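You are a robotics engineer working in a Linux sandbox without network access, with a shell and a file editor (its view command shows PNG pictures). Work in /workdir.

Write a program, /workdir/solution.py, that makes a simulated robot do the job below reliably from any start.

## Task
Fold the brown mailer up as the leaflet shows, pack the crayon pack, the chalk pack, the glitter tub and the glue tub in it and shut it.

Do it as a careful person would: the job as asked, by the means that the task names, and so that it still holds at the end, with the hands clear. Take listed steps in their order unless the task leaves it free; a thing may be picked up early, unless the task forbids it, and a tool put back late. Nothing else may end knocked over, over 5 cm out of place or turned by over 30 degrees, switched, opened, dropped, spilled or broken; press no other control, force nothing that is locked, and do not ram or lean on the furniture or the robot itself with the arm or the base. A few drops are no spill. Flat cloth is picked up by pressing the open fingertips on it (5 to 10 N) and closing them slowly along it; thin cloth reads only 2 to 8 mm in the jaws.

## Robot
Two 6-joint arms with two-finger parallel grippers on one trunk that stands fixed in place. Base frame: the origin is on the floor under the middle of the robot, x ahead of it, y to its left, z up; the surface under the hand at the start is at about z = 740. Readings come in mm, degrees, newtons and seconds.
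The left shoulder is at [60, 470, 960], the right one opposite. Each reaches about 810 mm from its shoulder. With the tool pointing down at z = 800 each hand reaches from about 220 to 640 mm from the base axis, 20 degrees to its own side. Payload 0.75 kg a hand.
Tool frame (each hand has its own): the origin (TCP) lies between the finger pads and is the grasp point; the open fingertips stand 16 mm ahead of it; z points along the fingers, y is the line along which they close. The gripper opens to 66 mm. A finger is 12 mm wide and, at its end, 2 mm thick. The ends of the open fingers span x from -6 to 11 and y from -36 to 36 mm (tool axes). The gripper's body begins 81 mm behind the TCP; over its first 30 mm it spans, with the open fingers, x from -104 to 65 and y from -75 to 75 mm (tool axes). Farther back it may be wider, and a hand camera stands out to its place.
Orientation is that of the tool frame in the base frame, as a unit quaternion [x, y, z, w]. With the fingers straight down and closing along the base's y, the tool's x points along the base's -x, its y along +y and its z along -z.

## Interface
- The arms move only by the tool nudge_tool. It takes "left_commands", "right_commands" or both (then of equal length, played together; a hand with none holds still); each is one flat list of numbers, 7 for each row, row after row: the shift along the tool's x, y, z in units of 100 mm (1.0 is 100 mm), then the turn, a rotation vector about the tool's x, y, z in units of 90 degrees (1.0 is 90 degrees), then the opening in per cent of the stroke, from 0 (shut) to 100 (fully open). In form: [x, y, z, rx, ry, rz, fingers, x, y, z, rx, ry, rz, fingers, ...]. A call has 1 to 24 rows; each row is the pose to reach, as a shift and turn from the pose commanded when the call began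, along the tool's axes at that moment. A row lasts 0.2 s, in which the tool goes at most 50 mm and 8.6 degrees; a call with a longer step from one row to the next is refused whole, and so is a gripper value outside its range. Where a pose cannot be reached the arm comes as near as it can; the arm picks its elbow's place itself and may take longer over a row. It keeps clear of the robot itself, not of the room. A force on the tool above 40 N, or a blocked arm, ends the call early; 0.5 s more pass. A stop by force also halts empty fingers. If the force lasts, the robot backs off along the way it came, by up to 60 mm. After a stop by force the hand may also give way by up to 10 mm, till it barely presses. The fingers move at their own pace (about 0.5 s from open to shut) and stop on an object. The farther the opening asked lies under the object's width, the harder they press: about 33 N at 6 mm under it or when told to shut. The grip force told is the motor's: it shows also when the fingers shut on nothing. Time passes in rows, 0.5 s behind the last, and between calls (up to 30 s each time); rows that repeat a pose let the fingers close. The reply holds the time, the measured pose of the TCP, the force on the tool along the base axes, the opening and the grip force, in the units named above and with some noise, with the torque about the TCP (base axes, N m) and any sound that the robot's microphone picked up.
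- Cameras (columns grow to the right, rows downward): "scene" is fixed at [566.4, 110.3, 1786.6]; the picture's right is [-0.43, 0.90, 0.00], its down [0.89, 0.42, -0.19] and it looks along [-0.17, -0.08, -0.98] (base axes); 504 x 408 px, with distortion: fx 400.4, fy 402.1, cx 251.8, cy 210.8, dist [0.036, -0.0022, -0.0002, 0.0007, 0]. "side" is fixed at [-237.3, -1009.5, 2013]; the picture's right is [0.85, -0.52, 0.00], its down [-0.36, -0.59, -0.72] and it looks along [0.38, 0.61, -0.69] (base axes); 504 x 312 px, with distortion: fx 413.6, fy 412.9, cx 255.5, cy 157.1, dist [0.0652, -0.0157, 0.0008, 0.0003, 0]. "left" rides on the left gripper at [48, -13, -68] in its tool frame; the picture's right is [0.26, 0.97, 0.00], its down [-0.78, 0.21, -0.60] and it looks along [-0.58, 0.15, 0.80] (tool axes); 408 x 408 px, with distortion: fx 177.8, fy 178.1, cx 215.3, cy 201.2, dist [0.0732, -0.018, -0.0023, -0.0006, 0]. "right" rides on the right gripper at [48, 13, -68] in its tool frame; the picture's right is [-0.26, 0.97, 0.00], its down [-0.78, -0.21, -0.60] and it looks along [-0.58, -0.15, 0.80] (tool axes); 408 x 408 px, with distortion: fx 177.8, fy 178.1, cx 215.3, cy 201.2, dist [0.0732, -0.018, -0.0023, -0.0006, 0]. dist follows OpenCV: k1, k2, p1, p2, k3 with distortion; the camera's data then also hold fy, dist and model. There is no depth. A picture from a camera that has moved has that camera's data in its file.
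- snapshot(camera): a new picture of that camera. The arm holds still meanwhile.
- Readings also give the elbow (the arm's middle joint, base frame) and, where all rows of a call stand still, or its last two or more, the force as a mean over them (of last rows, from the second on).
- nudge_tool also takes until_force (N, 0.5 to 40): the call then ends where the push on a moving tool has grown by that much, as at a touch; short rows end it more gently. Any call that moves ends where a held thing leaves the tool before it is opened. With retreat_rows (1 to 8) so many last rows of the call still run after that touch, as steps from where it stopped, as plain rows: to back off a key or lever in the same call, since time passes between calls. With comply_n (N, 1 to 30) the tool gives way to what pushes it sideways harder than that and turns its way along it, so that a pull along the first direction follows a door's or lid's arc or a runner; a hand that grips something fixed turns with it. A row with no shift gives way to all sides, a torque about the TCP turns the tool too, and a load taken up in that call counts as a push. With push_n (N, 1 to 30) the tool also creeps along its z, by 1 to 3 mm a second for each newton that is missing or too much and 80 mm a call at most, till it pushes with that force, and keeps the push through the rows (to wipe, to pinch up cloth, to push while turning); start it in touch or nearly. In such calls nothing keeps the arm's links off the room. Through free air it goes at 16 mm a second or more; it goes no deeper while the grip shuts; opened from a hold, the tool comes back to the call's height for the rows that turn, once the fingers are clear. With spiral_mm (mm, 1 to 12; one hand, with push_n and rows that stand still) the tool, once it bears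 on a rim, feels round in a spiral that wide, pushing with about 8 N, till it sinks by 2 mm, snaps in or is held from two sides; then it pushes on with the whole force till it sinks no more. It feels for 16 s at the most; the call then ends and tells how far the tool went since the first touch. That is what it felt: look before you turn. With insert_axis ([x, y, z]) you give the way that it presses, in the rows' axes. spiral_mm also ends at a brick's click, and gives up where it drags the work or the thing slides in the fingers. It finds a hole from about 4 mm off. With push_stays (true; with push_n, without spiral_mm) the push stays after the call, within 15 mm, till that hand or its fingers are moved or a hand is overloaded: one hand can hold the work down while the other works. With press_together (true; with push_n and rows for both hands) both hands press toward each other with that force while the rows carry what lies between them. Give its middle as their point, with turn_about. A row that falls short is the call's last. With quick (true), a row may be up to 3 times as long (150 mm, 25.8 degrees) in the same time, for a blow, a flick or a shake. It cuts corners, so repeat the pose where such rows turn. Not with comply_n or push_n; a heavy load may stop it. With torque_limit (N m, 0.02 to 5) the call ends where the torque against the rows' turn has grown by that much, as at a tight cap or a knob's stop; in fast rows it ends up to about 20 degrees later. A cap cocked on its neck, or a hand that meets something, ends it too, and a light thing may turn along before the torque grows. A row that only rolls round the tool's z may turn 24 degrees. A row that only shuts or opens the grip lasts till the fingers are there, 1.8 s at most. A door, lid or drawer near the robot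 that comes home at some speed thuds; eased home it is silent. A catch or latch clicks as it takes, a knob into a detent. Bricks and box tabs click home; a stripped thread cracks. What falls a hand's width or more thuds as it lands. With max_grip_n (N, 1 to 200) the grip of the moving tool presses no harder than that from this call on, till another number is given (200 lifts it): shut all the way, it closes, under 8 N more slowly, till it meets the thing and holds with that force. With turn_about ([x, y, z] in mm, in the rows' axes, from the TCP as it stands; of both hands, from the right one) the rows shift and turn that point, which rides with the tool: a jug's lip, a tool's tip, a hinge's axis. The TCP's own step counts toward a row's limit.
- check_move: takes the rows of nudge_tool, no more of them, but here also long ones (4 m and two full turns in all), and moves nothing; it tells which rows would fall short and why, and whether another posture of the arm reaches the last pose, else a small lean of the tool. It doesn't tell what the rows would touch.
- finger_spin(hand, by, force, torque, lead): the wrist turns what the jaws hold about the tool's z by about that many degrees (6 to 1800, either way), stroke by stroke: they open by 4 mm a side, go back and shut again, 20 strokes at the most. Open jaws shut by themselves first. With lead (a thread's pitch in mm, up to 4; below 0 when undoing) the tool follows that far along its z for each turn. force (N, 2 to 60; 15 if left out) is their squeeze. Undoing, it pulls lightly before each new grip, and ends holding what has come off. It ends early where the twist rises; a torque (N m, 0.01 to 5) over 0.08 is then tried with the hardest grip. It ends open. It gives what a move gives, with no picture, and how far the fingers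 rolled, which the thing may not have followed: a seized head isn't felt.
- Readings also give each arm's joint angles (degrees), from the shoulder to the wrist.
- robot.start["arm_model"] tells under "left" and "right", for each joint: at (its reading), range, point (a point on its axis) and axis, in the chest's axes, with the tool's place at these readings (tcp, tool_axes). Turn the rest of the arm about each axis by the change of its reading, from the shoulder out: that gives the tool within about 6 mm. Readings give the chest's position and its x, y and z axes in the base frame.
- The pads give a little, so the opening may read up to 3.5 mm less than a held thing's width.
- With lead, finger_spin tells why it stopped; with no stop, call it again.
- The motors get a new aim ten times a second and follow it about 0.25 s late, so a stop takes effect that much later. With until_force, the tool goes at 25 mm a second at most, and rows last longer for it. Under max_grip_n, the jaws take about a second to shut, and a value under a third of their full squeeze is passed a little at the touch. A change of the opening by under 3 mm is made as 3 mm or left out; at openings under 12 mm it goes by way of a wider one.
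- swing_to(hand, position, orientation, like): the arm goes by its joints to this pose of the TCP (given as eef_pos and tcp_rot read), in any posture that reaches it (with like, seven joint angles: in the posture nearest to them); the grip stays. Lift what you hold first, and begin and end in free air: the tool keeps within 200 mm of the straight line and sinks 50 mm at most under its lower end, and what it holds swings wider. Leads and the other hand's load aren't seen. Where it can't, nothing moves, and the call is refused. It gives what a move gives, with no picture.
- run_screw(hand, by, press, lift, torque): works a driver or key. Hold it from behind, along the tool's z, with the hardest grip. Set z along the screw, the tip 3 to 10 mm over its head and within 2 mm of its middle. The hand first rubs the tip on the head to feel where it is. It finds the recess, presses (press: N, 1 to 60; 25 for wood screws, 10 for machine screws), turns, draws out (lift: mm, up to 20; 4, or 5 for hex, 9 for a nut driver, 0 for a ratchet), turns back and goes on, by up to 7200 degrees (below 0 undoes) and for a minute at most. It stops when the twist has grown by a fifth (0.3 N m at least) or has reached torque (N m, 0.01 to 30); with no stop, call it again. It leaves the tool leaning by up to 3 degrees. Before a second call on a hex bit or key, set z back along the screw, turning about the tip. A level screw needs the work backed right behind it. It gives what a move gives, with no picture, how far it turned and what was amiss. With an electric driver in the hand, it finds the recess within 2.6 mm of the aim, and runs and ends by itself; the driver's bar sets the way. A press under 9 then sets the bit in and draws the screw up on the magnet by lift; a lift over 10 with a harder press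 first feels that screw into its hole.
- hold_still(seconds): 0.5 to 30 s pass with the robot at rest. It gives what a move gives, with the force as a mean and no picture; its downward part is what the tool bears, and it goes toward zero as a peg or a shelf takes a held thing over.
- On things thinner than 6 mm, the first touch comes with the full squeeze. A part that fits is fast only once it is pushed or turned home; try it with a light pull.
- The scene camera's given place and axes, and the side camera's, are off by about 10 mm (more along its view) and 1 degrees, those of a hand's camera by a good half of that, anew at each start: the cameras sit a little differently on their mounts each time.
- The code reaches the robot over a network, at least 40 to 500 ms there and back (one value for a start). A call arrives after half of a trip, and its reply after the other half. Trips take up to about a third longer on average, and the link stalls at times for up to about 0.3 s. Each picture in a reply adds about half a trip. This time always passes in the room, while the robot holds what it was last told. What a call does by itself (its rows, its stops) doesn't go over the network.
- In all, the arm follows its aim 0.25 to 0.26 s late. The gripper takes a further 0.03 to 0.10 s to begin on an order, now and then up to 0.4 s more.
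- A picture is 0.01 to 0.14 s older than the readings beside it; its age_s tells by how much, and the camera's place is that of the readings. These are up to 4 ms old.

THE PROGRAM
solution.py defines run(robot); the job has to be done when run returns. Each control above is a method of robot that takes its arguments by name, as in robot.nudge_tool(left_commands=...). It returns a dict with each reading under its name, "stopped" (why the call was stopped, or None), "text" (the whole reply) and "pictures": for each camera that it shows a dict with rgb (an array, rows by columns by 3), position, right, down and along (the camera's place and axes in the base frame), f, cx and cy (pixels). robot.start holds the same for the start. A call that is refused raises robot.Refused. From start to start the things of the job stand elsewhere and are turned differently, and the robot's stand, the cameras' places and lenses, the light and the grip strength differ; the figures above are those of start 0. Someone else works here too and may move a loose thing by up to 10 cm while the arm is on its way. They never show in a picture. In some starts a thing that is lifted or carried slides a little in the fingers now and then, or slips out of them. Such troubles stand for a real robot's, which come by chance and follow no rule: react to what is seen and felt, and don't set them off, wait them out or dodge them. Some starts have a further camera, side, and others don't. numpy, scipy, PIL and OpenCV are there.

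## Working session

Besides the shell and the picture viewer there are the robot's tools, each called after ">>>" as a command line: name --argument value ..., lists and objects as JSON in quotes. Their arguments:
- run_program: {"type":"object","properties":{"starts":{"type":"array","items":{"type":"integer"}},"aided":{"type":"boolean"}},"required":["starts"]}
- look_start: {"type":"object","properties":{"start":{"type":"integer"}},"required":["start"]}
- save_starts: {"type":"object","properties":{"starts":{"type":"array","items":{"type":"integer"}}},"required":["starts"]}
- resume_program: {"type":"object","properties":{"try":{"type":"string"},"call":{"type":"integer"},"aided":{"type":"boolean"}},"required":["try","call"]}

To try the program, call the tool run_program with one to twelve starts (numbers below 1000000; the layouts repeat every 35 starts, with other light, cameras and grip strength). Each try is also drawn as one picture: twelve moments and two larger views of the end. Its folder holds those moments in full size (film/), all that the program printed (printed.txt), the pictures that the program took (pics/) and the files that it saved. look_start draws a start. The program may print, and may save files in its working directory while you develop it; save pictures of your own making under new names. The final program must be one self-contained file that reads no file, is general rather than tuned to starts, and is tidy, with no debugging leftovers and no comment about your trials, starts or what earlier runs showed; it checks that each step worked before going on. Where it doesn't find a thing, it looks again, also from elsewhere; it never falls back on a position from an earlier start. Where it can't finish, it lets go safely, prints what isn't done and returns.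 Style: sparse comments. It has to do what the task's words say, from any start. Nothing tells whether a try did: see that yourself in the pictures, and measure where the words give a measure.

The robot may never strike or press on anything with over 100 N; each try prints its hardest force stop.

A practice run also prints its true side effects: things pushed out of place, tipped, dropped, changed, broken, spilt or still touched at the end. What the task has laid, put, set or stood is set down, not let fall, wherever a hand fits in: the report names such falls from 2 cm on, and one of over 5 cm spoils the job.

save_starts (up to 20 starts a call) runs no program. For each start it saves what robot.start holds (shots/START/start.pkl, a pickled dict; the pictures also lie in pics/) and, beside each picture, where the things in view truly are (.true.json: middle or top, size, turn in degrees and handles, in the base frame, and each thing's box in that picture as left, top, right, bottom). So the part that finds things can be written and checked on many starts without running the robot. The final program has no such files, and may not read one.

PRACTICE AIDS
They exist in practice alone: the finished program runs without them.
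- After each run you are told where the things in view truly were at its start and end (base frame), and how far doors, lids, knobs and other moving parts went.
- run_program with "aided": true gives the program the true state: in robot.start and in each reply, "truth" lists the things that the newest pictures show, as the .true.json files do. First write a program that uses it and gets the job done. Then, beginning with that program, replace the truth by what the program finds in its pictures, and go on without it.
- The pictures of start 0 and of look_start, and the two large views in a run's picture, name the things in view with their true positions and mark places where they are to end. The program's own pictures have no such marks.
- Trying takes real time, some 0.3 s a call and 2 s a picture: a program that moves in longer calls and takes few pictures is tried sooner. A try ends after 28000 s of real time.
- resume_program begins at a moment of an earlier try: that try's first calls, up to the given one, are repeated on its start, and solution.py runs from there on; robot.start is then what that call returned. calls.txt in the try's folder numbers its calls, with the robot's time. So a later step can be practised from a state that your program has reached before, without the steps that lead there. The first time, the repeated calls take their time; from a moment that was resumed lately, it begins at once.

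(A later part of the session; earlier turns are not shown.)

```bash
cd /workdir && cat src/task.py src/main.py src/pack.py src/goods.py
```

```text
# ---------------------------------------------------------------- looking and travelling

CLEAR = 1010.0


class Job(Rig):
    def __init__(self, robot):
        super().__init__(robot)
        self.box = self.tray = self.held = None
        self.scene_mount, self.white = np.zeros(6), {}
        self.goods, self.doubts, self.latched = {}, {}, set()

    def view(self, arm=None):
        camera = arm.name if arm else "scene"
        view = View(self.robot.snapshot(camera=camera)["pictures"][camera], arm, self.white.get(camera))
        view.pose = view.placed(arm.mount, arm.cal) if arm else view.placed(self.scene_mount)
        return view

    def see(self, arm=None):
        """Find the mailer anew, and the angles of the creases that are in doubt. Returns the nearest view."""
        views = [self.view(each) for each in ([arm, None] if arm else [None])]
        for view in views:
            for points in [thing.corners(1.25) for thing in self.goods.values()] + self.box.label(view.pose[0]):
                view.leave_out(points)
        start = self.box.moved(dz=TABLE - self.box.z)
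        loose = {name: (max(start.angles[name] - 35, -60 * (name == "lid")), start.angles[name] + 35)
                 for name in ("front", "back", "lid", ("outer", 1), ("outer", -1)) if start.angles[name] not in (0, 90)} | self.doubts
        fit = lambda m, hinges: match_edges(views, match_shape(views, m, hinges), hinges)
        agreement = lambda m: np.mean([view.agreement(m) for view in views])
        box = fit(start, self.doubts)
        if agreement(box) < 0.965:
            box = max(box, fit(start, loose), key=lambda m: agreement(m) + 0.015 * (m is box))
        if agreement(box) < 0.92:
            box = max(box, fit(search_place(views[-1], start), self.doubts), key=agreement)
        need(agreement(box) > 0.75, "the mailer does not look as it should")
        self.box, self.doubts = box, {} if arm else self.doubts
        return views[0]

    def expect(self, angles):
        self.box = self.box.bent(angles)

    def check(self, name, expected, low, high):
        """Look whether a crease has stayed near the angle that it should spring back to."""
        self.expect({name: expected})
        self.doubts = {name: (low, high)}
        self.see(self.left)
        need(abs(self.box.angles[name] - expected) < 0.55 * abs(expected), "the card sprang back")

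    def park(self, arm, height=0):
        self.travel(arm, (np.array([250, -600.0 * arm.sign, CLEAR]), DOWN), height, OPEN)

    def aside(self, arm):
        self.go(arm, (np.array([370, self.box.y - 300 * arm.sign, TABLE + 200]), rot(UP, 25 * arm.sign) @ DOWN))

    def go(self, arm, pose):
        """Travel by the shortest way that keeps well clear of the mailer; the hand may back off along itself at each end."""
        opening, pose = (*pose, arm.opening)[2], pose[:2]
        best = np.inf, None
        for height, out, into in product((0, TABLE + 110, TABLE + 190, CLEAR), (0, 70), (0, 70)):
            start = backed(arm.aim, out)
            way = [start][:out] + arm.route(backed(pose, into), height, start=start) + [pose][:into]
            rows = subdivide((*arm.aim, opening, NO_LOAD), [(*each[:2], opening) for each in way], 42, 8)
            if len(rows) < best[0] and arm.room(rows) >= 0:
                gaps = self.box.gaps(hand_points([arm.aim] + rows, max(opening, arm.opening))).reshape(len(rows) + 1, -1).min(1)
                cost = len(rows) + (np.maximum(24 - gaps, 0) ** 2).sum() / 8
                if cost < best[0] and gaps.min() > min(5, gaps[0] - 2, gaps[-1] - 2):
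                    best = cost, way
        if not best[1]:
            raise Failed(f"the {arm.name} hand finds no free way")
        self.move(arm, [(*each[:2], opening, NO_LOAD) for each in best[1]], hold=2, free=True)
        self.anchor(arm)

    def merit(self, arm, parts, shape={}):
        """How well a way keeps off the joints' limits and the table, and in its first two parts the hand's body off the mailer."""
        rows = lambda parts: subdivide((*parts[0][0][:2], 0, NO_LOAD), sum(parts, []), 30, 7)
        room = arm.room(rows(parts))
        body = np.vstack([p + BODY @ axes.T for p, axes, *_ in rows(parts[:2])])
        camera = min((p + BODY[BODY[:, 0] < -60] @ axes.T)[:, 2].min() for p, axes, *_ in rows(parts))
        return room - 100 if room < 0 else min(15, room, self.box.bent(shape).distance(body) - 6, camera - TABLE - 6)

    def begin(self, arm, way, *choices, shape={}):
        """Take the choices with the most room (the last one small), go to the way's start, look, and lay it out anew."""
        before = self.box
        options = list(product(*choices))
        if len(options) > 1:
            options = [max(options, key=lambda o: self.merit(arm, way(before, *o), shape) - abs(o[-1]) / 10)]
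        self.go(arm, way(before, *options[0])[0][0])
        self.see(arm)
        need(self.box.apart(before) < 14, "the mailer has moved")
        return way(self.box, *options[0])

    def kept_clear(self, m):
        """The mailer, moved off the robot's stand and the tray if it would touch them."""
        points = np.vstack(m.rings())
        dx, low = max(0, 126 - points[:, 0].min()), points[points[:, 2] < TABLE + 25]
        return m.moved(dx, next((dy for dy in range(0, 200, 3) if self.tray.distance(low + [dx, dy, 0]) > 7), 0))

    def places_to(self, x, y, yaw, start=None):
        b = start or self.box
        n = int(max(abs(yaw - b.yaw) / 8, np.hypot(x - b.x, y - b.y) / 30)) + 2
        return [self.kept_clear(b.moved((x - b.x) * t, (y - b.y) * t, (yaw - b.yaw) * t)) for t in np.arange(1, n + 1) / n]

    def survey_poses(self, arm, blank):
        """Hand poses of many orientations, each where its camera shows the most of the blank."""
        start = View(self.robot.start["pictures"][arm.name])
        p, axes = Arm(arm.name, self.robot.start).reading
        eye, look = axes.T @ (start.given[0] - p), axes.T @ start.given[1]
        edges = blank(0, 0) + SAMPLES[:, 1:3] @ blank.axes.T[:2]
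        poses = []
        for twist, outward, sideways, height in ((0, 5, 0, 170), (-55, 30, 20, 110), (-105, 15, -10, 120),
                                                 (0, 40, -15, 90), (55, 10, -25, 110), (105, 30, 10, 120)):
            best = 0, None
            for x, y in product(range(290, 521, 38), np.arange(-300, 201, 50) + blank.y):
                p = np.array([x, y, TABLE + height])
                axes = rot(UP, heading(p - arm.shoulder)) @ spin([sideways, -outward, 0]) @ rot(UP, twist) @ DOWN
                if arm.solve(p, axes, 8) is None or (p - 120 * axes[:, 2])[0] < 250:
                    continue
                pose = p + axes @ eye, axes @ look
                seen = start.holds(start.project(edges, pose), 40) & ((edges - pose[0]) @ pose[1][:, 2] > 0)
                best = max(best, (seen @ (1 / np.linalg.norm(edges - pose[0], axis=1)), (p, axes)), key=lambda b: b[0])
            poses += [best[1]] * bool(best[0])
        return poses

    def survey(self):
        """Find the flat mailer and the tray, and measure the arms' and cameras' errors on the mailer."""
        self.box = None
        for arm in self.arms:
            self.anchor(arm)
            self.park(arm, CLEAR)
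        scene = self.view()
        blank, score = match_blank(scene, np.arange(-270, 90, 4), (350, 150), 400)
        need(score > 0.5, "the flat mailer is not to be seen")
        views = {arm: [] for arm in self.arms}
        for arm in self.arms:
            for pose in self.survey_poses(arm, blank):
                self.travel(arm, pose, TABLE + 120)
                views[arm].append(self.view(arm))
            self.park(arm)
        self.scene_mount, blank = calibrate(self.arms, scene, [v for pair in zip(*views.values()) for v in pair], blank)
        self.white = {arm.name: tuple(np.median([view.white for view in views[arm]], 0)) for arm in self.arms}
        self.white["scene"] = scene.white
        for arm in self.arms:
            arm.aim = arm.pose
        self.box, self.tray = blank, find_tray(self.view())
        self.see()
        need(self.box.apart(blank) < 5, "the mailer has moved")


# ---------------------------------------------------------------- the whole job

def held_at(station, hold, step, *arguments):
    """A step that needs the mailer at a station, held by the right hand."""
    def whole(job):
        bring(job, station)
        hold(job)
        step(job, *arguments)
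    return whole


def pin_left(job):
    pin(job, -1)


STEPS = (
    ("finding the mailer", Job.survey),
    ("the front wall", fold_front),
    ("raising the tuck flap", lift_tuck),
    ("the back wall", fold_back),
    ("raising the right inner wall", held_at(RIGHT_OUT, pin_left, prise, ("inner", 1), 11, 42, -10)),
    ("the right front ear", held_at(RIGHT_OUT, pin_left, push_ear, ("front ear", 1))),
    ("the right back ear", held_at(RIGHT_OUT, pin_left, push_ear, ("back ear", 1))),
    ("the right outer wall", held_at(RIGHT_OUT, pin_left, raise_side, 1, 0)),
    ("rolling the right wall", held_at(RIGHT_OUT, prop, roll_side, 1, 6)),
    ("pressing home the right wall", held_at(RIGHT_OUT, prop, press_side, 1)),
    ("the right wing", held_at(RIGHT_OUT, prop, fold_wing, 1, 120, (45,))),
    ("leaning the lid back", held_at(LEFT_OUT, saddle, lean_lid)),
    ("the left front ear", held_at(LEFT_OUT, saddle, squeeze, ("front ear", -1), -105.5, (-32, -40), 27)),
    ("the left back ear", held_at(LEFT_OUT, saddle, squeeze, ("back ear", -1), 106.5, (20, 26, 32), 27)),
    ("the left outer wall", held_at(LEFT_OUT, saddle, raise_side, -1, -22)),
    ("rolling the left wall", held_at(LEFT_OUT, saddle, roll_side, -1, 2)),
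    ("pressing home the left wall", held_at(LEFT_OUT, saddle, press_side, -1)),
    ("the tuck flap", held_at(LEFT_OUT, saddle, swivel, "tuck", -64, (-70,), 40, 134)),
    ("the left wing", held_at(LEFT_OUT, saddle, fold_wing, -1, 112, (30, 34, 38, 45))),
    *((f"packing the {name}", partial(pack, name=name)) for name in GOODS),
    ("shutting the lid", shut),
)


def withdraw(job):
    """Ease both hands off whatever they touch and take them out of the way."""
    for arm in job.arms:
        for back in (70, 35, 0):
            try:
                if arm is job.right and job.held:
                    lift_off(job)
                else:
                    job.let_go(arm, back, min(OPEN, arm.width + 14))
                job.park(arm, CLEAR)
                job.anchor(arm)
                break
            except Failed:
                continue


def attempt(job, name, step):
    for again in range(4):
        try:
            if again and job.tray:
                job.tray = find_tray(job.see())
            step(job)
            return True
        except (Failed, job.robot.Refused) as problem:
            print(f"{name}: {problem}")
            withdraw(job)
    return False


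def run(robot):
    job = Job(robot)
    for index, (name, step) in enumerate(STEPS):
        if not attempt(job, name, step):
            print("Not done:", ", ".join(name for name, _ in STEPS[index:]))
            return
    withdraw(job)


# ---------------------------------------------------------------- packing

# Where each thing comes down in the mailer and where it is let go, as (u, v). The chalk pack nudges the crayon pack aside.
SLOTS = {"crayon pack": ((-44, 4), (-44, 4)), "chalk pack": ((14, 4), (-5, 4)),
         "glitter tub": ((47, 26), (47, 26)), "glue tub": ((47, -16), (47, -16))}
GRIP_DEPTH, OVER_TABLE, OVER_WALLS = 12, 38, 94
UPRIGHT, LEANING = (0, 10, -10, 20, -20), (30, -30, 38, -38)


def in_mailer(job, thing):
    return np.all(np.abs(job.box.local(thing.foot)[:2]) < (90, 58))


def standing(job, thing, x, y, yaw):
    """The thing on what lies under a place: the mailer's floor, the tray or the table."""
    there = thing.at(x, y, TABLE, yaw)
    return thing.at(x, y, job.box.z + 3 if in_mailer(job, there) else TABLE + 4 * (job.tray.distance(there.foot) < 0), yaw)


def in_slot(job, name, which, turn=0):
    return GOODS[name].at(*job.box(*SLOTS[name][which], 3), job.box.yaw + turn)


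def grasp(thing, tilt, lift=0, width=None):
    """The hand across a thing's width, leaning along its length."""
    across, length = thing.axes[:, 0], thing.axes[:, 1]
    point = thing.foot + (thing.height - GRIP_DEPTH + lift) * UP
    return (*put(fingertip(), point, tool_axes(length * sin(tilt) - UP * cos(tilt), across)), width)


def finger_gap(job, thing):
    """The free width beside a thing where the fingers come down."""
    sides = (thing.foot + oblong(thing.width, 16) @ thing.axes.T[:2]) * [1, 1, 0]
    others = [other.distance(sides) for other in job.goods.values() if other.distance(thing.foot * [1, 1, 0]) > 0]
    return min(others + [abs(job.tray.distance(side)) for side in sides])


def carrying_way(job, arm, start, end, tilt):
    """The roomiest way, low over the table, higher near the mailer and round the front of its lid, with its merit."""
    box, turn, best = job.box, end.yaw - start.yaw, (-np.inf, None)
    (u0, v0, _), (u1, v1, _) = box.local(start.foot), box.local(end.foot)
    lid = np.array([point for point in np.vstack(box.rings()) if point[2] > TABLE + 72])
    for bends in ([], [(np.clip(u0, -170, 170), -35), (u1, -35)], [(u0, -35), (u1, -35)]):
        line = np.array([box(u, v) for u, v in ((u0, v0), *bends, (u1, v1))])
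        run = np.r_[0, np.cumsum(np.linalg.norm(np.diff(line, axis=0), axis=1))]
        places = [start.at(*(np.interp(t * run[-1], run, line[:, i]) for i in (0, 1)), TABLE + OVER_TABLE, start.yaw + turn * t)
                  for t in np.linspace(0, 1, int(max(run[-1] / 22, abs(turn) / 7)) + 3)]
        near = lambda each: in_mailer(job, each) or box.distance(each.corners()) < 60
        places = [each.at(each.x, each.y, TABLE + OVER_WALLS, each.yaw) if near(each) else each for each in places]
        way = [grasp(each, tilt) for each in places]
        gap = min(box.distance(hand_points(way[1:-1], start.width)), *(each.distance(lid) for each in places[1:-1]))
        merit = min(arm.room(way), gap / 2, 8)
        if merit > best[0] + 0.5:
            best = merit, way
    return best


def grasp_merit(job, arm, thing, tilt):
    poses = [grasp(thing, tilt, lift) for lift in (0, 40, OVER_WALLS)]
    farther = poses[0][0] + 10 * unit(thing.foot - arm.shoulder), poses[0][1]
    room = min(arm.room([farther] + poses), 12)
    if room > 0 and job.box.distance(thing.corners()) < 160:
        body = np.vstack([p + BODY @ axes.T for p, axes, _ in poses])
        room = min(room, job.box.distance(body) - 1, 3 * job.box.distance(hand_points(poses[:1], thing.width + 6)) + 14)
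    return room


def grasps(job, arm, thing, tilt, every=180):
    """A thing's turns that the hand can take it in, with their merits."""
    turned = [thing.at(*thing.foot, thing.yaw + turn) for turn in range(0, 360, every if thing.round else 180)]
    return [(merit, each) for each in turned for merit in [grasp_merit(job, arm, each, tilt)] if merit > 2]


def plan_transfer(job, arm, thing, place, tilts=UPRIGHT):
    """The best (start, goal, tilt) for taking a thing to a place, or None."""
    options = []
    for tilt in tilts:
        for (a, start), (b, goal) in product(grasps(job, arm, thing, tilt, 30), grasps(job, arm, place, tilt)):
            turn = wrap(goal.yaw - start.yaw)
            merit = min(a, b) + min(finger_gap(job, start), 18) / 2 - abs(tilt) / 10 - abs(turn) / 90
            options.append((merit, start, goal.at(*goal.foot, start.yaw + turn), tilt))
    options.sort(key=lambda option: -option[0])
    return next((option[1:] for option in options if carrying_way(job, arm, *option[1:])[0] > 3), None)


def plan_packing(job, name, thing):
    return plan_transfer(job, job.left, thing, in_slot(job, name, 0))


def free_places(job, name, thing):
    """Where else a thing can be put down on the table or the tray, those between the arms first."""
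    far = lambda place: max(np.linalg.norm(np.subtract(place[:2], arm.shoulder[:2])) for arm in job.arms)
    places = list(product(range(270, 471, 20), range(-100, 441, 20), (90, 0, 135, 45)))
    places += [(*(job.tray.foot + job.tray.axes @ [a, b, 0])[:2], job.tray.yaw) for a in (-40, 40) for b in (-44, 44)]
    for place in sorted(places, key=lambda place: far(place) + 40 * (place[0] < 280)):
        there = standing(job, thing, *place)
        corners = there.corners()
        rim = [job.tray.distance(corner * [1, 1, 0]) for corner in corners]
        others = [other.distance(corners) for key, other in job.goods.items() if key != name]
        if (min(rim) > 22 or max(rim) < -22) and min(others, default=99) > 25 and corners[:, 0].min() > 243:
            if thing.distance(there.foot) > 0 and not in_mailer(job, there) and job.box.distance(corners) > 32:
                yield there


def plan_relay(job, name, thing):
    """A hand, and its transfer of the thing to a place that serves the left hand better."""
    takes = lambda arm, tilts, there: any(grasps(job, arm, there, tilt, 30) for tilt in tilts)
    packable, nearer = partial(plan_packing, job, name), partial(takes, job.left, LEANING)
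    for arm, tilts, serves in ((job.right, UPRIGHT + LEANING, packable), (job.left, LEANING, packable), (job.right, UPRIGHT, nearer)):
        for there in free_places(job, name, thing) if takes(arm, tilts, thing) else ():
            plan = plan_transfer(job, arm, thing, there, tilts)
            if plan and serves(there):
                return arm, plan
    raise Failed(f"the {name} cannot be brought into the left hand's reach")


def seek(job, name):
    """Look for the goods from above; for the wanted one farther off and with the hands' cameras if need be."""
    job.aside(job.left)
    job.park(job.right)
    view, keys = job.see(), list(GOODS)
    job.tray = find_tray(view)
    job.goods.update({key: in_slot(job, key, 1) for key in keys[:keys.index(name)]})
    for key in keys[keys.index(name):]:
        known, kind = job.goods.pop(key, None), GOODS[key]
        for near, reach in ((known, 30), (known or kind.at(*job.tray.foot, 0), 150), (kind.at(400, 0, TABLE, 0), 450)):
            found = near and find_good(view, key, near, reach)
            if found:
                job.goods[key] = standing(job, found, found.x, found.y, found.yaw)
                break
    for arm, (x, y), reach in ((job.left, job.box(0, 0)[:2], 85), (job.right, (400, -250), 260), (job.right, (340, -30), 260)):
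        if name not in job.goods:
            job.go(arm, (np.array([x, y, TABLE + 200]), rot(UP, 45 * arm.sign) @ DOWN, OPEN))
            found = find_good(job.view(arm), name, GOODS[name].at(x, y, TABLE + 2, 0), reach, arm is job.left)
            if found:
                job.goods[name] = standing(job, found, found.x, found.y, found.yaw)
            job.park(arm)
    need(name in job.goods, f"the {name} is not to be seen")


def pick(job, arm, name, thing, tilt):
    """Close in on a thing, look by look, and take it. Returns it as taken, or None."""
    inside = in_mailer(job, thing)
    width = min(OPEN, thing.width + (9 if inside else np.clip(2 * finger_gap(job, thing) - 16, 7, 28)))
    job.go(arm, grasp(thing, tilt, 75, width))
    for reach, lift in ((24, 24), (9, 0)):
        view = job.view(arm)
        shaded = name == "glue tub" and not lift and shows_lettering(view, thing)
        found = thing if shaded else find_good(view, name, thing, reach, inside)
        if not found or abs(wrap(found.yaw - thing.yaw)) > 20 or arm.room([grasp(found, tilt, each) for each in (0, 40)]) < 0:
            break
        thing = found
        if lift:
            job.arrive(arm, [grasp(thing, tilt, lift)], 1.5)
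            continue
        job.move(arm, [grasp(thing, tilt, each) for each in (18, 0)], step=6, hold=2)
        if (arm.pose[0] - arm.aim[0])[2] < 7.5:
            job.grip(arm, thing.width - 8, rows=5, force=12)
            if arm.width < thing.width - 5:
                # A thing that has fallen on its side is only as wide as it should be high.
                job.grip(arm, thing.height - 8, rows=6, force=12)
            if thing.height - 5 < arm.width < thing.width + 4:
                return thing
    job.let_go(arm, 60, width)
    return None


def transfer(job, arm, name, start, goal, tilt):
    """Take a thing to its goal. Returns whether it got there."""
    thing = pick(job, arm, name, start, tilt)
    if not thing:
        return False
    width = arm.width
    holds = lambda: arm.width > width - 4.5
    (merit, way), end = carrying_way(job, arm, thing, goal, tilt), goal
    if merit < 0:
        job.let_go(arm, 60, width + 7)
        return False
    try:
        job.move(arm, way[:1], step=15)
        if holds():
            job.move(arm, way[1:], step=28, turn=7, hold=2, free=True)
        if holds() and in_mailer(job, goal):
            turn, before = goal.yaw - job.box.yaw, job.box
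            job.goods[name] = goal.at(*arm.tip() + (GRIP_DEPTH - goal.height) * UP, goal.yaw)
            job.see(arm)
            need(job.box.apart(before) < 25, "the mailer has moved")
            goal, end = in_slot(job, name, 0, turn), in_slot(job, name, 1, turn)
            job.arrive(arm, [grasp(goal, tilt, lift) for lift in (85, 30)], 1.5)
        arrived = holds()
        if arrived:
            job.move(arm, [grasp(each, tilt, lift) for each, lift in ((goal, 4), (end, 3), (end, -1.5))], step=7, hold=2)
    except Failed:
        if holds():
            job.move(arm, way[::-1] + [grasp(thing, tilt, -1)], step=20, hold=2)
            job.goods[name] = thing
        raise
    p, axes = arm.aim
    job.move(arm, [(p, axes, width + 7)] * 4 + [(p + 85 * UP, axes)], step=15, max_grip_n=200)
    job.goods[name] = end
    return arrived


def packed(job, name, thing):
    return thing and np.linalg.norm(thing.corners()[:, None] - in_slot(job, name, 1).corners(), axis=2).min(1).max() < 14


def pack(job, name):
    release(job)
    for _ in range(5):
        seek(job, name)
        thing = job.goods[name]
        plan = not packed(job, name, thing) and plan_packing(job, name, thing)
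        if not plan and in_mailer(job, thing):
            return
        if not plan:
            arm, relay = plan_relay(job, name, thing)
            arrived = transfer(job, arm, name, *relay)
            job.park(job.right)
            plan = arrived and plan_packing(job, name, job.goods[name])
        if plan and transfer(job, job.left, name, *plan):
            if packed(job, name, find_good(job.view(job.left), name, job.goods[name], 20, True)):
                return
    seek(job, name)
    need(in_mailer(job, job.goods[name]), f"the {name} did not get into the mailer")


# ---------------------------------------------------------------- the tray and the goods

def oblong(width, length):
    return np.array(mirrored([(width / 2, -length / 2), (width / 2, length / 2)]))


class Thing:
    """An upright prism; yaw is the heading of its outline's first axis and z the height of its foot."""

    def __init__(self, outline, height, x, y, yaw, z=TABLE):
        self.outline, self.height, self.x, self.y, self.yaw, self.z = outline, height, x, y, yaw, z
        self.axes, self.foot = rot(UP, yaw), np.array([x, y, z], float)
        self.width, self.round = np.ptp(outline[:, 0]), len(outline) > 4

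    def at(self, x, y, z, yaw):
        return Thing(self.outline, self.height, x, y, yaw, z)

    def corners(self, grown=1.0):
        ring = self.foot + grown * self.outline @ self.axes.T[:2]
        return np.vstack([ring, ring + self.height * UP])

    def distance(self, points):
        local, (corner, _, normal, _) = (np.atleast_2d(points) - self.foot) @ self.axes, panel_sides(self.outline)
        beside = (local[:, :2] @ normal.T - dot(corner, normal)).max(1)
        return np.maximum(beside, local[:, 2] - self.height).min()


def find_tray(view):
    cool = np.clip((view.white[0] - view.warmth - 0.11) / 0.06, -1, 1) * (view.light > 0.3 * view.white[1])
    match = lambda *where: match_flat(view, cool.astype(np.float32), [oblong(180, 220)], TABLE + 12, *where)
    (x, y, yaw), _ = match(range(0, 180, 6), (420, -150), 400)
    place, score = match(np.arange(-4, 5) + yaw, (x, y), 12, 2.0)
    need(score > 0.25, "the tray is not to be seen")
    return Thing(oblong(180, 220), 13, *place)


PACK = Thing(oblong(44, 82), 18, 0, 0, 0)
TUB = Thing(np.array([(19 * cos(a), 19 * sin(a)) for a in range(0, 360, 15)]), 25, 0, 0, 0)
GOODS = {"crayon pack": PACK, "chalk pack": PACK, "glitter tub": TUB, "glue tub": TUB}


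def colour_map(view, name, on_card):
    """1 where a view has this thing's colour, -1 where it has another and 0 where it shows the robot's black."""
    warmth, green, lit = view.warmth - view.white[0], view.green, view.light > 0.3 * view.white[1]
    if name == "crayon pack":
        likeness = np.minimum((warmth - 0.7) / 0.2, (green - 0.24) / 0.08)
    elif name == "chalk pack":
        likeness = np.minimum((-warmth - 0.24) / 0.12, (green - 0.14) / 0.06)
    elif name == "glitter tub":
        likeness = (-green - 0.28) / 0.12
    else:
        around = cv2.medianBlur(np.uint8(np.where(lit | (warmth > 0.25), view.light, view.white[1])), 151 if view.arm else 41)
        around = 0.45 * view.white[1] if on_card else around
        likeness = np.minimum((view.light / (around + 1.0) - 1.07) / 0.04, (0.13 - np.hypot(warmth, green)) / 0.04)
    return np.float32(np.clip(likeness, -1, 1) * (lit | (np.abs(warmth) > 0.3)))


def find_good(view, name, near, reach, on_card=False):
    """The thing as a view shows it within reach of where it is expected, or None."""
    image, (x, y, yaw) = colour_map(view, name, on_card), (near.x, near.y, near.yaw)
    for turns, reach, scale, band in ((range(-90, 90, 10), reach, 2.0, 3), (range(-7, 8), 6, 1.0, 5)):
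        (x, y, yaw), score = match_flat(view, image, [near.outline], near.z + near.height, yaw + np.array([0] if near.round else turns),
                                        np.array([x, y]), reach, scale, band, near.height, 0.1)
    found = near.at(x, y, near.z, yaw)
    rim = np.vstack([found.corners(size)[len(near.outline):] for size in (0.6, 0.7, 0.8)])
    return found if score > (0.52 if near.round else 0.28) and (sample(image, view.project(rim)) > 0).mean() > 0.3 else None


def shows_lettering(view, thing):
    """Under the hand's shadow the white tub is no brighter than the table, but its dark print still shows."""
    top = view.from_above(view.light, thing.foot[:2] - 12, (25, 25), 1.0, thing.z + thing.height)
    return np.percentile(top, 3) < 0.9 * np.median(top)
```

```bash
cd /workdir && cat src/see.py
```

```text
# ---------------------------------------------------------------- the mailer's shape

def mirrored(half):
    return half + [(-u, v) for u, v in half[::-1]]


def cut_panels():
    """name: (parent, a point on the crease, the flat panel's way out from it, convex outline)"""
    tuck = [(86.3, 244.3), (86.3, 279), (81, 292.5), (67, 298.7)]
    panels = {
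        "floor": (None, (0, 61.5), (0, -1), mirrored([(103.3, -62.5), (103.3, 62.5)])),
        "front": ("floor", (0, -61.5), (0, -1), mirrored([(100, -124), (100, -61.5)])),
        "back": ("floor", (0, 61.5), (0, 1), mirrored([(100, 61.5), (100, 124.6)])),
        "lid": ("back", (0, 124.6), (0, 1), mirrored([(92, 124.6), (92, 244.3)])),
        "tuck": ("lid", (0, 244.3), (0, 1), mirrored(tuck)),
    }
    ear = [(100, 65), (155.5, 65), (155.5, 106), (131, 119.7), (100, 122)]
    wing = [(92, 126.5), (103, 130), (115, 136.5), (133, 158), (144.3, 178), (144.3, 217.3), (92, 235.3)]
    for s in (1, -1):
        for name, parent, u, outline in (
                ("outer", "floor", 103.3, [(103.3, -62.7), (166.3, -62.7), (166.3, 62.7), (103.3, 62.7)]),
                ("top", ("outer", s), 166.3, [(166.3, -58.5), (173.1, -58.4), (173.1, 58.4), (166.3, 58.5)]),
                ("inner", ("top", s), 173.1, [(173.1, -58.4), (232.3, -55.8), (232.3, 55.8), (173.1, 58.4)]),
                ("front ear", "front", 100, [(a, -b) for a, b in ear[::-1]]),
                ("back ear", "back", 100, ear),
                ("wing", "lid", 92, wing)):
            panels[name, s] = parent, (s * u, 0), (s, 0), [(s * a, b) for a, b in outline[::s]]
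    return panels


PANELS = cut_panels()
NAMES = list(PANELS)
HALF_THICK = 1.5


def panel_sides(outline):
    a = np.array(outline, float)
    along = np.roll(a, -1, 0) - a
    length = np.linalg.norm(along, axis=1)
    along /= length[:, None]
    return a, along, np.column_stack([along[:, 1], -along[:, 0]]), length


SIDES = [panel_sides(PANELS[name][3]) for name in NAMES]


def edge_samples(spacing=6):
    """Rows of panel, u, v, outward u, outward v, and whether the edge is a slot's."""
    rows = []
    for index, (name, sides) in enumerate(zip(NAMES, SIDES)):
        for corner, along, out, length in zip(*sides):
            n = int((length - 3) / spacing)
            for t in (np.arange(n) + 0.5) / max(n, 1) * (length - 3) + 1.5:
                u, v = corner + along * t
                notch = name == "front" and abs(u) < 13 and v < -120
                tab = abs(u) > 232 and 20 < abs(v) < 46
                if not notch and not tab:
                    rows.append((index, u, v, *out, 0))
    rows += [(0, s * u, t * v, s * d, 0, 1) for s in (1, -1) for t in (1, -1)
             for u, d in ((92.7, 1), (97.3, -1)) for v in (24, 30, 36, 42)]
    return np.array(rows)


SAMPLES = edge_samples()
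RINGS = [np.vstack([c + np.outer(np.arange(0, n, 20), a) for c, a, _, n in zip(*sides)]) for sides in SIDES]


class Mailer:
    def __init__(self, x, y, yaw, angles=None, z=TABLE):
        self.x, self.y, self.yaw, self.z = x, y, yaw, z
        self.angles = dict(angles or dict.fromkeys(NAMES, 0.0))
        self.axes = rot(UP, yaw)
        self.u, self.v = self.axes[:, 0], self.axes[:, 1]

    def __call__(self, u, v, w=0.0):
        return np.array([self.x, self.y, self.z]) + self.axes @ [u, v, w]

    def local(self, point):
        return (np.asarray(point) - self(0, 0)) @ self.axes

    def moved(self, dx=0, dy=0, turn=0, dz=0):
        return Mailer(self.x + dx, self.y + dy, self.yaw + turn, self.angles, self.z + dz)

    def bent(self, angles):
        return Mailer(self.x, self.y, self.yaw, {**self.angles, **angles}, self.z)

    def frames(self):
        """For each panel, the turn and shift from the flat blank's (u, v, 0) to the room."""
        out = {None: (self.axes, self(0, 0, HALF_THICK))}
        for name, (parent, (u, v), (du, dv), _) in PANELS.items():
            axes, origin = out[parent]
            fold, pivot = spin(np.array([dv, -du, 0]) * self.angles[name]), np.array([u, v, 0.0])
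            out[name] = axes @ fold, origin + axes @ (pivot - fold @ pivot)
        return np.array([out[n][0] for n in NAMES]), np.array([out[n][1] for n in NAMES])

    def point(self, name, u, v, w=0.0):
        axes, origins = self.frames()
        return origins[NAMES.index(name)] + axes[NAMES.index(name)] @ [u, v, w]

    def rings(self):
        return [origin + ring @ axes.T[:2] for axes, origin, ring in zip(*self.frames(), RINGS)]

    def label(self, eye):
        """The corners of the lid's printed label, if it faces the eye."""
        axes, origin = (part[NAMES.index("lid")] for part in self.frames())
        corners = origin + np.array(mirrored([(74, 138), (74, 231)])) @ axes.T[:2]
        return [corners] if (eye - origin) @ axes[:, 2] < 0 else []

    def apart(self, other):
        """How far the floor's corners lie from the other one's."""
        return max(np.linalg.norm((self(u, v) - other(u, v))[:2]) for u, v in PANELS["floor"][3])

    def distance(self, points):
        return self.gaps(points).min()

    def gaps(self, points):
        """How near each point comes to the card."""
        nearest = np.inf
        for axes, origin, (corner, _, normal, _) in zip(*self.frames(), SIDES):
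            local = (points - origin) @ axes
            beside = np.maximum((local[:, :2] @ normal.T - (corner * normal).sum(1)).max(1), 0)
            nearest = np.minimum(nearest, np.hypot(beside, local[:, 2]))
        return nearest - HALF_THICK

    def hits(self, eye, points):
        """How far along each ray (1 at its point) each panel is met; inf where it is missed."""
        out = []
        for axes, origin, (corner, _, normal, _) in zip(*self.frames(), SIDES):
            start, ray = (eye - origin) @ axes, (points - eye) @ axes
            t = -start[2] / np.where(np.abs(ray[:, 2]) < 1e-6, 1e-6, ray[:, 2])
            spot = start[:2] + t[:, None] * ray[:, :2]
            inside = (spot @ normal.T - (corner * normal).sum(1) < 0.5).all(1)
            out.append(np.where(inside & (t > 0), t, np.inf))
        return np.array(out).T


# ---------------------------------------------------------------- pictures

def sample(image, pixels):
    return map_coordinates(image, [pixels[..., 1], pixels[..., 0]], order=1, mode="nearest")


def dot(a, b):
    return (a * b).sum(-1)


class View:
    def __init__(self, picture, arm=None, white=None):
        self.picture, self.arm, self.rgb = picture, arm, picture["rgb"]
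        self.given = np.array(picture["position"]), np.column_stack([picture[k] for k in ("right", "down", "along")])
        if arm:
            self.q, self.tool = arm.q.copy(), arm.reading
        smooth = cv2.GaussianBlur(self.rgb.astype(np.float32), (0, 0), 0.7)
        self.warmth = np.log((smooth[..., 0] + 8) / (smooth[..., 2] + 8))
        self.green = np.log((smooth[..., 1] + 8) / (smooth[..., 2] + 8)) - self.warmth / 2
        self.light = smooth.mean(2)
        self.pose = self.given
        self.white = white or self.table_colour()
        warm = np.clip((self.warmth - self.white[0] - 0.27) / 0.12, -1, 1)
        self.card_or_table = (warm * (self.light > np.where(warm > 0, 0.1, 0.6) * self.white[1])).astype(np.float32)
        self.card = cv2.resize(self.card_or_table, None, fx=0.5, fy=0.5, interpolation=cv2.INTER_AREA)

    def table_colour(self):
        bright = self.light > 0.6 * np.percentile(self.light, 90)
        counts, edges = np.histogram(self.warmth[bright], 24, (-0.35, 0.25))
        warmth = edges[np.convolve(counts, [1, 2, 1], "same").argmax()]
        return warmth, np.median(self.light[bright & (np.abs(self.warmth - warmth) < 0.05)])

    def placed(self, mount, cal=None):
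        """The camera's true pose, for an error of its mount and a calibration of its arm."""
        p, axes = self.given
        if not self.arm:
            return p + mount[:3], spin(mount[3:]) @ axes
        tool = self.tool[1]
        return self.arm.correct(self.q, p + tool @ mount[:3], spin(tool @ mount[3:]) @ axes, cal)

    def project(self, points, pose=None):
        p, axes = pose or self.pose
        local = (points - p) @ axes
        depth = np.maximum(local[..., 2], 1e-3)
        x, y = np.clip(local[..., 0] / depth, -2, 2), np.clip(local[..., 1] / depth, -2, 2)
        c = self.picture
        k1, k2, p1, p2 = c.get("dist", np.zeros(4))[:4]
        r2 = np.minimum(x * x + y * y, 3.5)
        k = 1 + k1 * r2 + k2 * r2 * r2
        return np.stack([c["f"] * (x * k + 2 * p1 * x * y + p2 * (r2 + 2 * x * x)) + c["cx"],
                         c.get("fy", c["f"]) * (y * k + 2 * p2 * x * y + p1 * (r2 + 2 * y * y)) + c["cy"]], -1)

    def holds(self, pixels, border=3):
        return ((pixels > border) & (pixels < np.array(self.rgb.shape[1::-1]) - 1 - border)).all(-1)

    def from_above(self, image, corner, size, scale, height):
        """An image resampled on a level plane; rows run along x and columns along y."""
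        x, y = np.meshgrid(*(c + scale * np.arange(n) for c, n in zip(corner, size)), indexing="ij")
        pixels = self.project(np.stack([x, y, np.full_like(x, height)], -1)).astype(np.float32)
        return cv2.remap(image, pixels[..., 0], pixels[..., 1], cv2.INTER_LINEAR)

    def silhouette(self, mailer):
        """The mailer's shape in this view, at half the picture's size."""
        mask = np.zeros(self.card.shape, np.uint8)
        for ring in mailer.rings():
            cv2.fillPoly(mask, [np.round(self.project(ring) * 4 - 2).astype(np.int32)], 1, shift=3)
        return mask

    def leave_out(self, points):
        """Take no account of the part of the picture that these points span."""
        if np.all((points - self.pose[0]) @ self.pose[1][:, 2] > 15):
            cv2.fillConvexPoly(self.card, cv2.convexHull(np.int32(self.project(points) / 2)), 0)

    def agreement(self, mailer):
        """The share of card and bare table, in and around the mailer's shape, that is where it should be."""
        mask = self.silhouette(mailer)
        around = cv2.dilate(mask, np.ones((9, 9))) - cv2.dilate(mask, np.ones((3, 3)))
        signed = self.card * (cv2.erode(mask, np.ones((3, 3))) - around.astype(np.float32))
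        return signed[signed > 0].sum() / (np.abs(signed).sum() + 5)


def peaks(strength, offsets, floor):
    """For each row, the place of the highest peak to a fraction of a step, and whether it counts."""
    rows, best = np.arange(len(strength)), strength.argmax(1)
    top = strength[rows, best]
    near = (best[:, None] + np.arange(-3, 4)).clip(0, len(offsets) - 1)
    weight = np.maximum(strength[rows[:, None], near] - 0.5 * top[:, None], 0) + 1e-9
    return dot(weight, offsets[near]) / weight.sum(1), (top > floor) & (best > 0) & (best < len(offsets) - 1)


def image_normals(view, pose, points, tangents):
    pixels = view.project(points, pose)
    along = view.project(points + 0.2 * tangents, pose) - pixels
    return pixels, along[:, ::-1] * [-1, 1] / (np.linalg.norm(along, axis=1, keepdims=True) + 1e-9)


class Outline:
    """The card's edges against the table or the room, as found near where a view should show them."""

    def __init__(self, view, mailer, reach):
        eye = view.pose[0]
        index = SAMPLES[:, 0].astype(int)
        axes, origins = (a[index] for a in mailer.frames())
        local = np.column_stack([SAMPLES[:, 1:3], np.zeros(len(index))])
        middle = origins + np.einsum("nij,nj->ni", axes, local)
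        out, face = np.einsum("nij,nj->ni", axes[:, :, :2], SAMPLES[:, 3:5]), axes[:, :, 2]
        tangent, distance = np.cross(face, out), np.linalg.norm(middle - eye, axis=1)
        across = np.cross(tangent, middle - eye)
        across *= (np.sign(dot(across, out)) / np.linalg.norm(across, axis=1))[:, None]
        local[:, 2] = np.where(dot(across, face) > 0, 1, -1) * np.where(dot(face, eye - middle) * dot(across, face) > 0, 1.5, 0.8)
        points = middle + face * local[:, 2:]
        pixels, normals = image_normals(view, view.pose, points, tangent)
        normals *= np.sign(dot(normals, view.project(points + across) - pixels))[:, None]
        beside = mailer.hits(eye, points + across * (0.8 + 2.5 * distance / view.picture["f"])[:, None])
        slot = SAMPLES[:, 5] > 0
        beside[slot, 0] = np.inf
        self.expected = (np.isinf(beside).all(1) & view.holds(pixels) & (dot(across, out) > 0.12)
                         & ~(slot & (distance > 2 * view.picture["f"])))
        offsets = np.arange(-reach - 3, reach + 3.1, 0.5)
        line = pixels[self.expected, None] + normals[self.expected, None] * offsets[:, None]
        warmth, light = sample(view.warmth, line), sample(view.light, line)
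        clear = (light[:, 12:] > np.maximum(0.7 * light[:, :-12], 40)) & (warmth[:, :-12] - warmth[:, 12:] > 0.16)
        strength = (warmth[:, 4:-8] - warmth[:, 8:-4]) * cv2.dilate(clear.astype(np.uint8), np.ones((1, 5)))
        found, good = peaks(strength * (1 - 0.3 * (offsets[6:-6] / reach) ** 2), offsets[6:-6], 0.08)
        keep = np.flatnonzero(self.expected)[good]
        self.view, self.index, self.local, self.normals = view, index[keep], local[keep], normals[keep]
        self.pixels = pixels[keep] + self.normals * found[good, None]

    def misfit(self, frames, pose):
        points = frames[1][self.index] + np.einsum("nij,nj->ni", frames[0][self.index], self.local)
        return dot(self.view.project(points, pose) - self.pixels, self.normals)


def adjust(misfit, x, spread, scale, rounds=3, noise=0.7):
    """Robust least squares with a prior about zero. Returns the parameters and their deviations."""
    for _ in range(rounds):
        error = misfit(x)
        slope = np.column_stack([(misfit(x + 0.02 * e) - error) / 0.02 for e in np.eye(len(x))])
        weight = 1 / (1 + (error / scale) ** 2) / noise ** 2
        normal = slope.T @ (slope * weight[:, None]) + np.diag(spread ** -2.0)
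        x = x - np.linalg.solve(normal, slope.T @ (weight * error) + x / spread ** 2)
    return x, np.sqrt(np.diag(np.linalg.inv(normal)))


def match_flat(view, image, outlines, height, yaws, middle, reach, scale=4.0, band=5, depth=0, inner=0.4):
    """The best (x, y, yaw) of a level shape in an image that is 1 on it and -1 beside it, and how well it agrees.

    The sides that show below a shape with a depth count neither way; inner is what its middle counts.
    """
    skirt = (view.pose[0][:2] - middle[:2]) * depth / (view.pose[0][2] - height + depth)
    half = int((max(np.linalg.norm(outline, axis=1).max() for outline in outlines) + np.abs(skirt).max()) / scale) + band + 2
    steps = half + int(reach / scale)
    corner = np.array(middle[:2]) - steps * scale
    seen, ring = view.from_above(image, corner, (2 * steps + 1,) * 2, scale, height), np.ones((2 * band + 1,) * 2)
    best = -np.inf, None
    for yaw in yaws:
        top, whole = np.zeros((2, 2 * half + 1, 2 * half + 1), np.uint8)
        for outline in outlines:
            spots = outline @ rot(UP, yaw)[:2, :2].T
            for mask, points in ((top, spots), (whole, np.vstack([spots, spots + skirt]))):
                cv2.fillConvexPoly(mask, cv2.convexHull(np.int32((points[:, ::-1] / scale + half) * 16)), 1, shift=4)
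        on, beside = top + cv2.erode(top, ring) * (inner - 1.0), cv2.dilate(whole, ring) - whole
        score = cv2.matchTemplate(seen, np.float32(on / on.sum() - beside / beside.sum()), cv2.TM_CCORR) / 2
        i, j = np.unravel_index(score.argmax(), score.shape)
        if score[i, j] > best[0]:
            best = score[i, j], (*(corner + scale * (np.array([i, j]) + half)), yaw)
    return best[::-1]


def match_blank(view, yaws, middle, reach):
    place, score = match_flat(view, view.card_or_table, [sides[0] for sides in SIDES], TABLE + 3, yaws, middle, reach)
    return Mailer(*place), score


def finger_edges(width):
    """Points and directions along the fingers' outlines, in the tool frame."""
    points, tangents = [], []
    for a, b, n in (((16.5, 17.9, -20), (9.7, 3.2, 13.8), 14), ((7.5, 0.05, 16.3), (1, 0.05, 15.8), 5),
                    ((-1.66, 0.34, 12.95), (-23, 6.3, -45), 16)):
        points.append(np.linspace(a, b, n) + [0, width / 2, 0])
        tangents.append(np.tile(unit(np.subtract(b, a)), (n, 1)))
    points, tangents = np.vstack(points), np.vstack(tangents)
    return np.vstack([points, points * [1, -1, 1]]), np.vstack([tangents, tangents * [-1, 1, -1]])


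def find_mount(views, width):
    """How a hand camera sits on its gripper, from the open fingers in its pictures."""
    view, light = views[0], np.mean([v.light for v in views], 0)
    (p, axes), (eye, look) = view.tool, view.given
    pose = lambda m: (axes.T @ (eye - p) + m[:3], spin(m[3:]) @ axes.T @ look)
    points, tangents = finger_edges(width)
    normals = image_normals(view, pose(np.zeros(6)), points, tangents)[1]
    shifts = np.stack(np.meshgrid(*[np.arange(-20, 20.1, 2)] * 3), -1).reshape(-1, 1, 3)
    pixels = view.project(points - shifts, pose(np.zeros(6)))
    contrast = np.clip(sample(light, pixels + 3 * normals) - sample(light, pixels - 3 * normals), -50, 50)
    inside = view.holds(pixels)
    mount = np.r_[shifts[(dot(contrast, inside) / (inside.sum(1) + 15)).argmax(), 0], 0, 0, 0]
    for reach in (10, 6, 3):
        pixels, normals = image_normals(view, pose(mount), points, tangents)
        offsets = np.arange(-reach - 1, reach + 1.1, 0.5)
        profile = sample(light, pixels[:, None] + normals[:, None] * offsets[:, None])
        found, good = peaks(profile[:, 4:] - profile[:, :-4], offsets[2:-2], 12)
        good &= view.holds(pixels)
        misfit = lambda m: (dot(view.project(points, pose(m)) - pixels, normals) - found)[good]
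        mount = adjust(misfit, mount, np.array([7, 7, 7, 0.5, 0.5, 0.5]), reach / 4, noise=0.4)[0]
    need((np.abs(misfit(mount)) < 1).sum() >= 35, "a hand camera does not show its fingers")
    return mount


ARM_SPREAD = np.array([1, 1, 1, 2.5, 2.5, 3.5, 4, 4, 2, 0.4, 0.4, 0.1])
SCENE_SPREAD = np.array([10, 10, 15, 1, 1, 1.0])


def calibrate(arms, scene, views, blank):
    """Fit both arms' errors, the scene camera's and the blank's place to pictures of the flat blank."""
    for arm in arms:
        arm.mount = find_mount([v for v in views if v.arm is arm], arm.width)
    mounts = {arm: arm.mount for arm in arms}
    spread = np.r_[40, 40, 5, SCENE_SPREAD, np.tile(np.r_[ARM_SPREAD, 0.3, 0.3, 0.3, 0.3, 0.3, 0.3], 2)]
    part = {arm: slice(9 + 18 * i, 27 + 18 * i) for i, arm in enumerate(arms)}

    def placed(view, x):
        if not view.arm:
            return view.placed(x[3:9])
        return view.placed(mounts[view.arm] + x[part[view.arm]][12:], x[part[view.arm]][:12])

    def misfit(x):
        frames = blank.moved(*x[:3]).frames()
        return np.concatenate([o.misfit(frames, placed(o.view, x)) for o in outlines])

    x, outlines = np.zeros(len(spread)), []
    for view in [scene] + views:
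        view.pose = placed(view, x)
        outlines.append(lock_on(view, blank.moved(*x[:3])))
        x = adjust(misfit, x, spread, 6 if len(outlines) < 7 else 3, rounds=2)[0]
    for reach in (5, 3):
        for view in [scene] + views:
            view.pose = placed(view, x)
        outlines = [Outline(view, blank.moved(*x[:3]), reach) for view in [scene] + views]
        x = adjust(misfit, x, spread, 0.7)[0]
    frames = blank.moved(*x[:3]).frames()
    for arm in arms:
        agree = [(np.abs(o.misfit(frames, placed(o.view, x))) < 1).sum() for o in outlines if o.view.arm is arm]
        need(sum(n > 40 for n in agree) >= 3, f"the {arm.name} hand's pictures do not agree on the blank")
        arm.cal, arm.mount = x[part[arm]][:12], mounts[arm] + x[part[arm]][12:]
    return x[3:9], blank.moved(*x[:3])


def lock_on(view, blank):
    """The flat blank's edges in a view whose pose is only roughly known."""
    found = match_blank(view, blank.yaw + np.arange(-9, 10, 3), blank(0, 0), 60)[0]
    back = blank.axes @ found.axes.T
    p, axes = blank(0, 0) + back @ (view.pose[0] - found(0, 0)), back @ view.pose[1]
    pose = lambda m: (p + m[:3], spin(m[3:]) @ axes)
    m, frames = np.zeros(6), blank.frames()
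    for reach in (10, 7, 5, 3):
        view.pose = pose(m)
        outline = Outline(view, blank, reach)
        m = adjust(lambda m: outline.misfit(frames, pose(m)), m, np.array([10, 10, 10, 2.5, 2.5, 2.5]), reach / 4)[0]
    return outline


def search_place(view, mailer):
    """The mailer's place in the view from above, wherever it has been moved nearby."""
    scale, half, steps = 4.0, 100, 140
    middle = mailer(0, 0)[:2]
    seen = view.from_above(view.card_or_table, middle - steps * scale, (2 * steps + 1,) * 2, scale, TABLE)
    best = -np.inf, mailer
    for turn in range(-48, 49, 4):
        mask = cv2.resize(view.silhouette(mailer.moved(turn=turn)), None, fx=2, fy=2).astype(np.float32)
        shape = view.from_above(mask, middle - half * scale, (2 * half + 1,) * 2, scale, TABLE)
        score = cv2.matchTemplate(seen, shape, cv2.TM_CCORR)
        i, j = np.unravel_index(score.argmax(), score.shape)
        if score[i, j] - abs(turn) / 4 > best[0]:
            best = score[i, j] - abs(turn) / 4, mailer.moved((i + half - steps) * scale, (j + half - steps) * scale, turn)
    return best[1]


def match_shape(views, mailer, hinges):
    """Move and bend the model till it covers the most card and the least table; hinges maps creases to their ranges."""
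    score = lambda m: sum((v.card * v.silhouette(m)).sum() * (1 if v.arm else 8) for v in views)
    best = score(mailer)
    for step in (8, 3):
        for name, (low, high) in hinges.items():
            angles = np.arange(low, high + 1, 7) if step == 8 else mailer.angles[name] + np.array([-3, 3])
            now = mailer.angles[name]
            value, angle = max((score(mailer.bent({name: a})) - abs(a - now) / 2, a) for a in angles)
            if value > best + 10:
                mailer = mailer.bent({name: angle})
                best = score(mailer)
        for _ in range(6):
            moves = [mailer.moved(*(s * step * d)) for d in np.diag([1, 1, 0.4]) for s in (1, -1)]
            values = [score(m) for m in moves]
            if max(values) < best + 10:
                break
            best, mailer = max(values), moves[np.argmax(values)]
    return mailer


def match_edges(views, mailer, worked):
    """Fit the model to its outline. What the first view's arm is off by there goes into the model."""
    edge_on = ("lid", "tuck") if abs(mailer.angles["lid"]) < 15 else ()
    hinges = [name for name, angle in mailer.angles.items() if name in worked or angle not in (0, 90) and name not in edge_on]
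    n, poses = 4 + len(hinges), [view.pose for view in views]
    model = lambda x: mailer.moved(*x[:4]).bent({name: mailer.angles[name] + d for name, d in zip(hinges, x[4:])})
    spread = [8, 8, 3, 1.5 if views[0].arm else 0.1] + [10 if name in worked else 4 for name in hinges]
    for view in views:
        spread += [0.1 if view is views[0] else 2.5] * 3 + ([0.5, 0.5, 0.3] if view.arm else [0.1] * 3)
    centres = [eye + 100 * axes[:, 2] if view.arm else mailer(0, 0) for view, (eye, axes) in zip(views, poses)]

    def placed(i, x):
        shift, turn = x[n + 6 * i:][:3], spin(x[n + 6 * i:][3:6])
        return centres[i] + shift + turn @ (poses[i][0] - centres[i]), turn @ poses[i][1]

    def misfit(x):
        frames = model(x).frames()
        return np.concatenate([outline.misfit(frames, placed(i, x)) for i, outline in enumerate(outlines)])

    x = np.zeros(len(spread))
    for reach in (10, 6, 3):
        for i, view in enumerate(views):
            view.pose = placed(i, x)
        outlines = [Outline(view, model(x), reach if view.arm else min(reach, 4)) for view in views]
        x, deviation = adjust(misfit, x, np.array(spread), reach / 4)
    for view, pose in zip(views, poses):
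        view.pose = pose
    x[4:n] *= deviation[4:n] < [4 if name in worked else 1.2 for name in hinges]
    return model(x)
```

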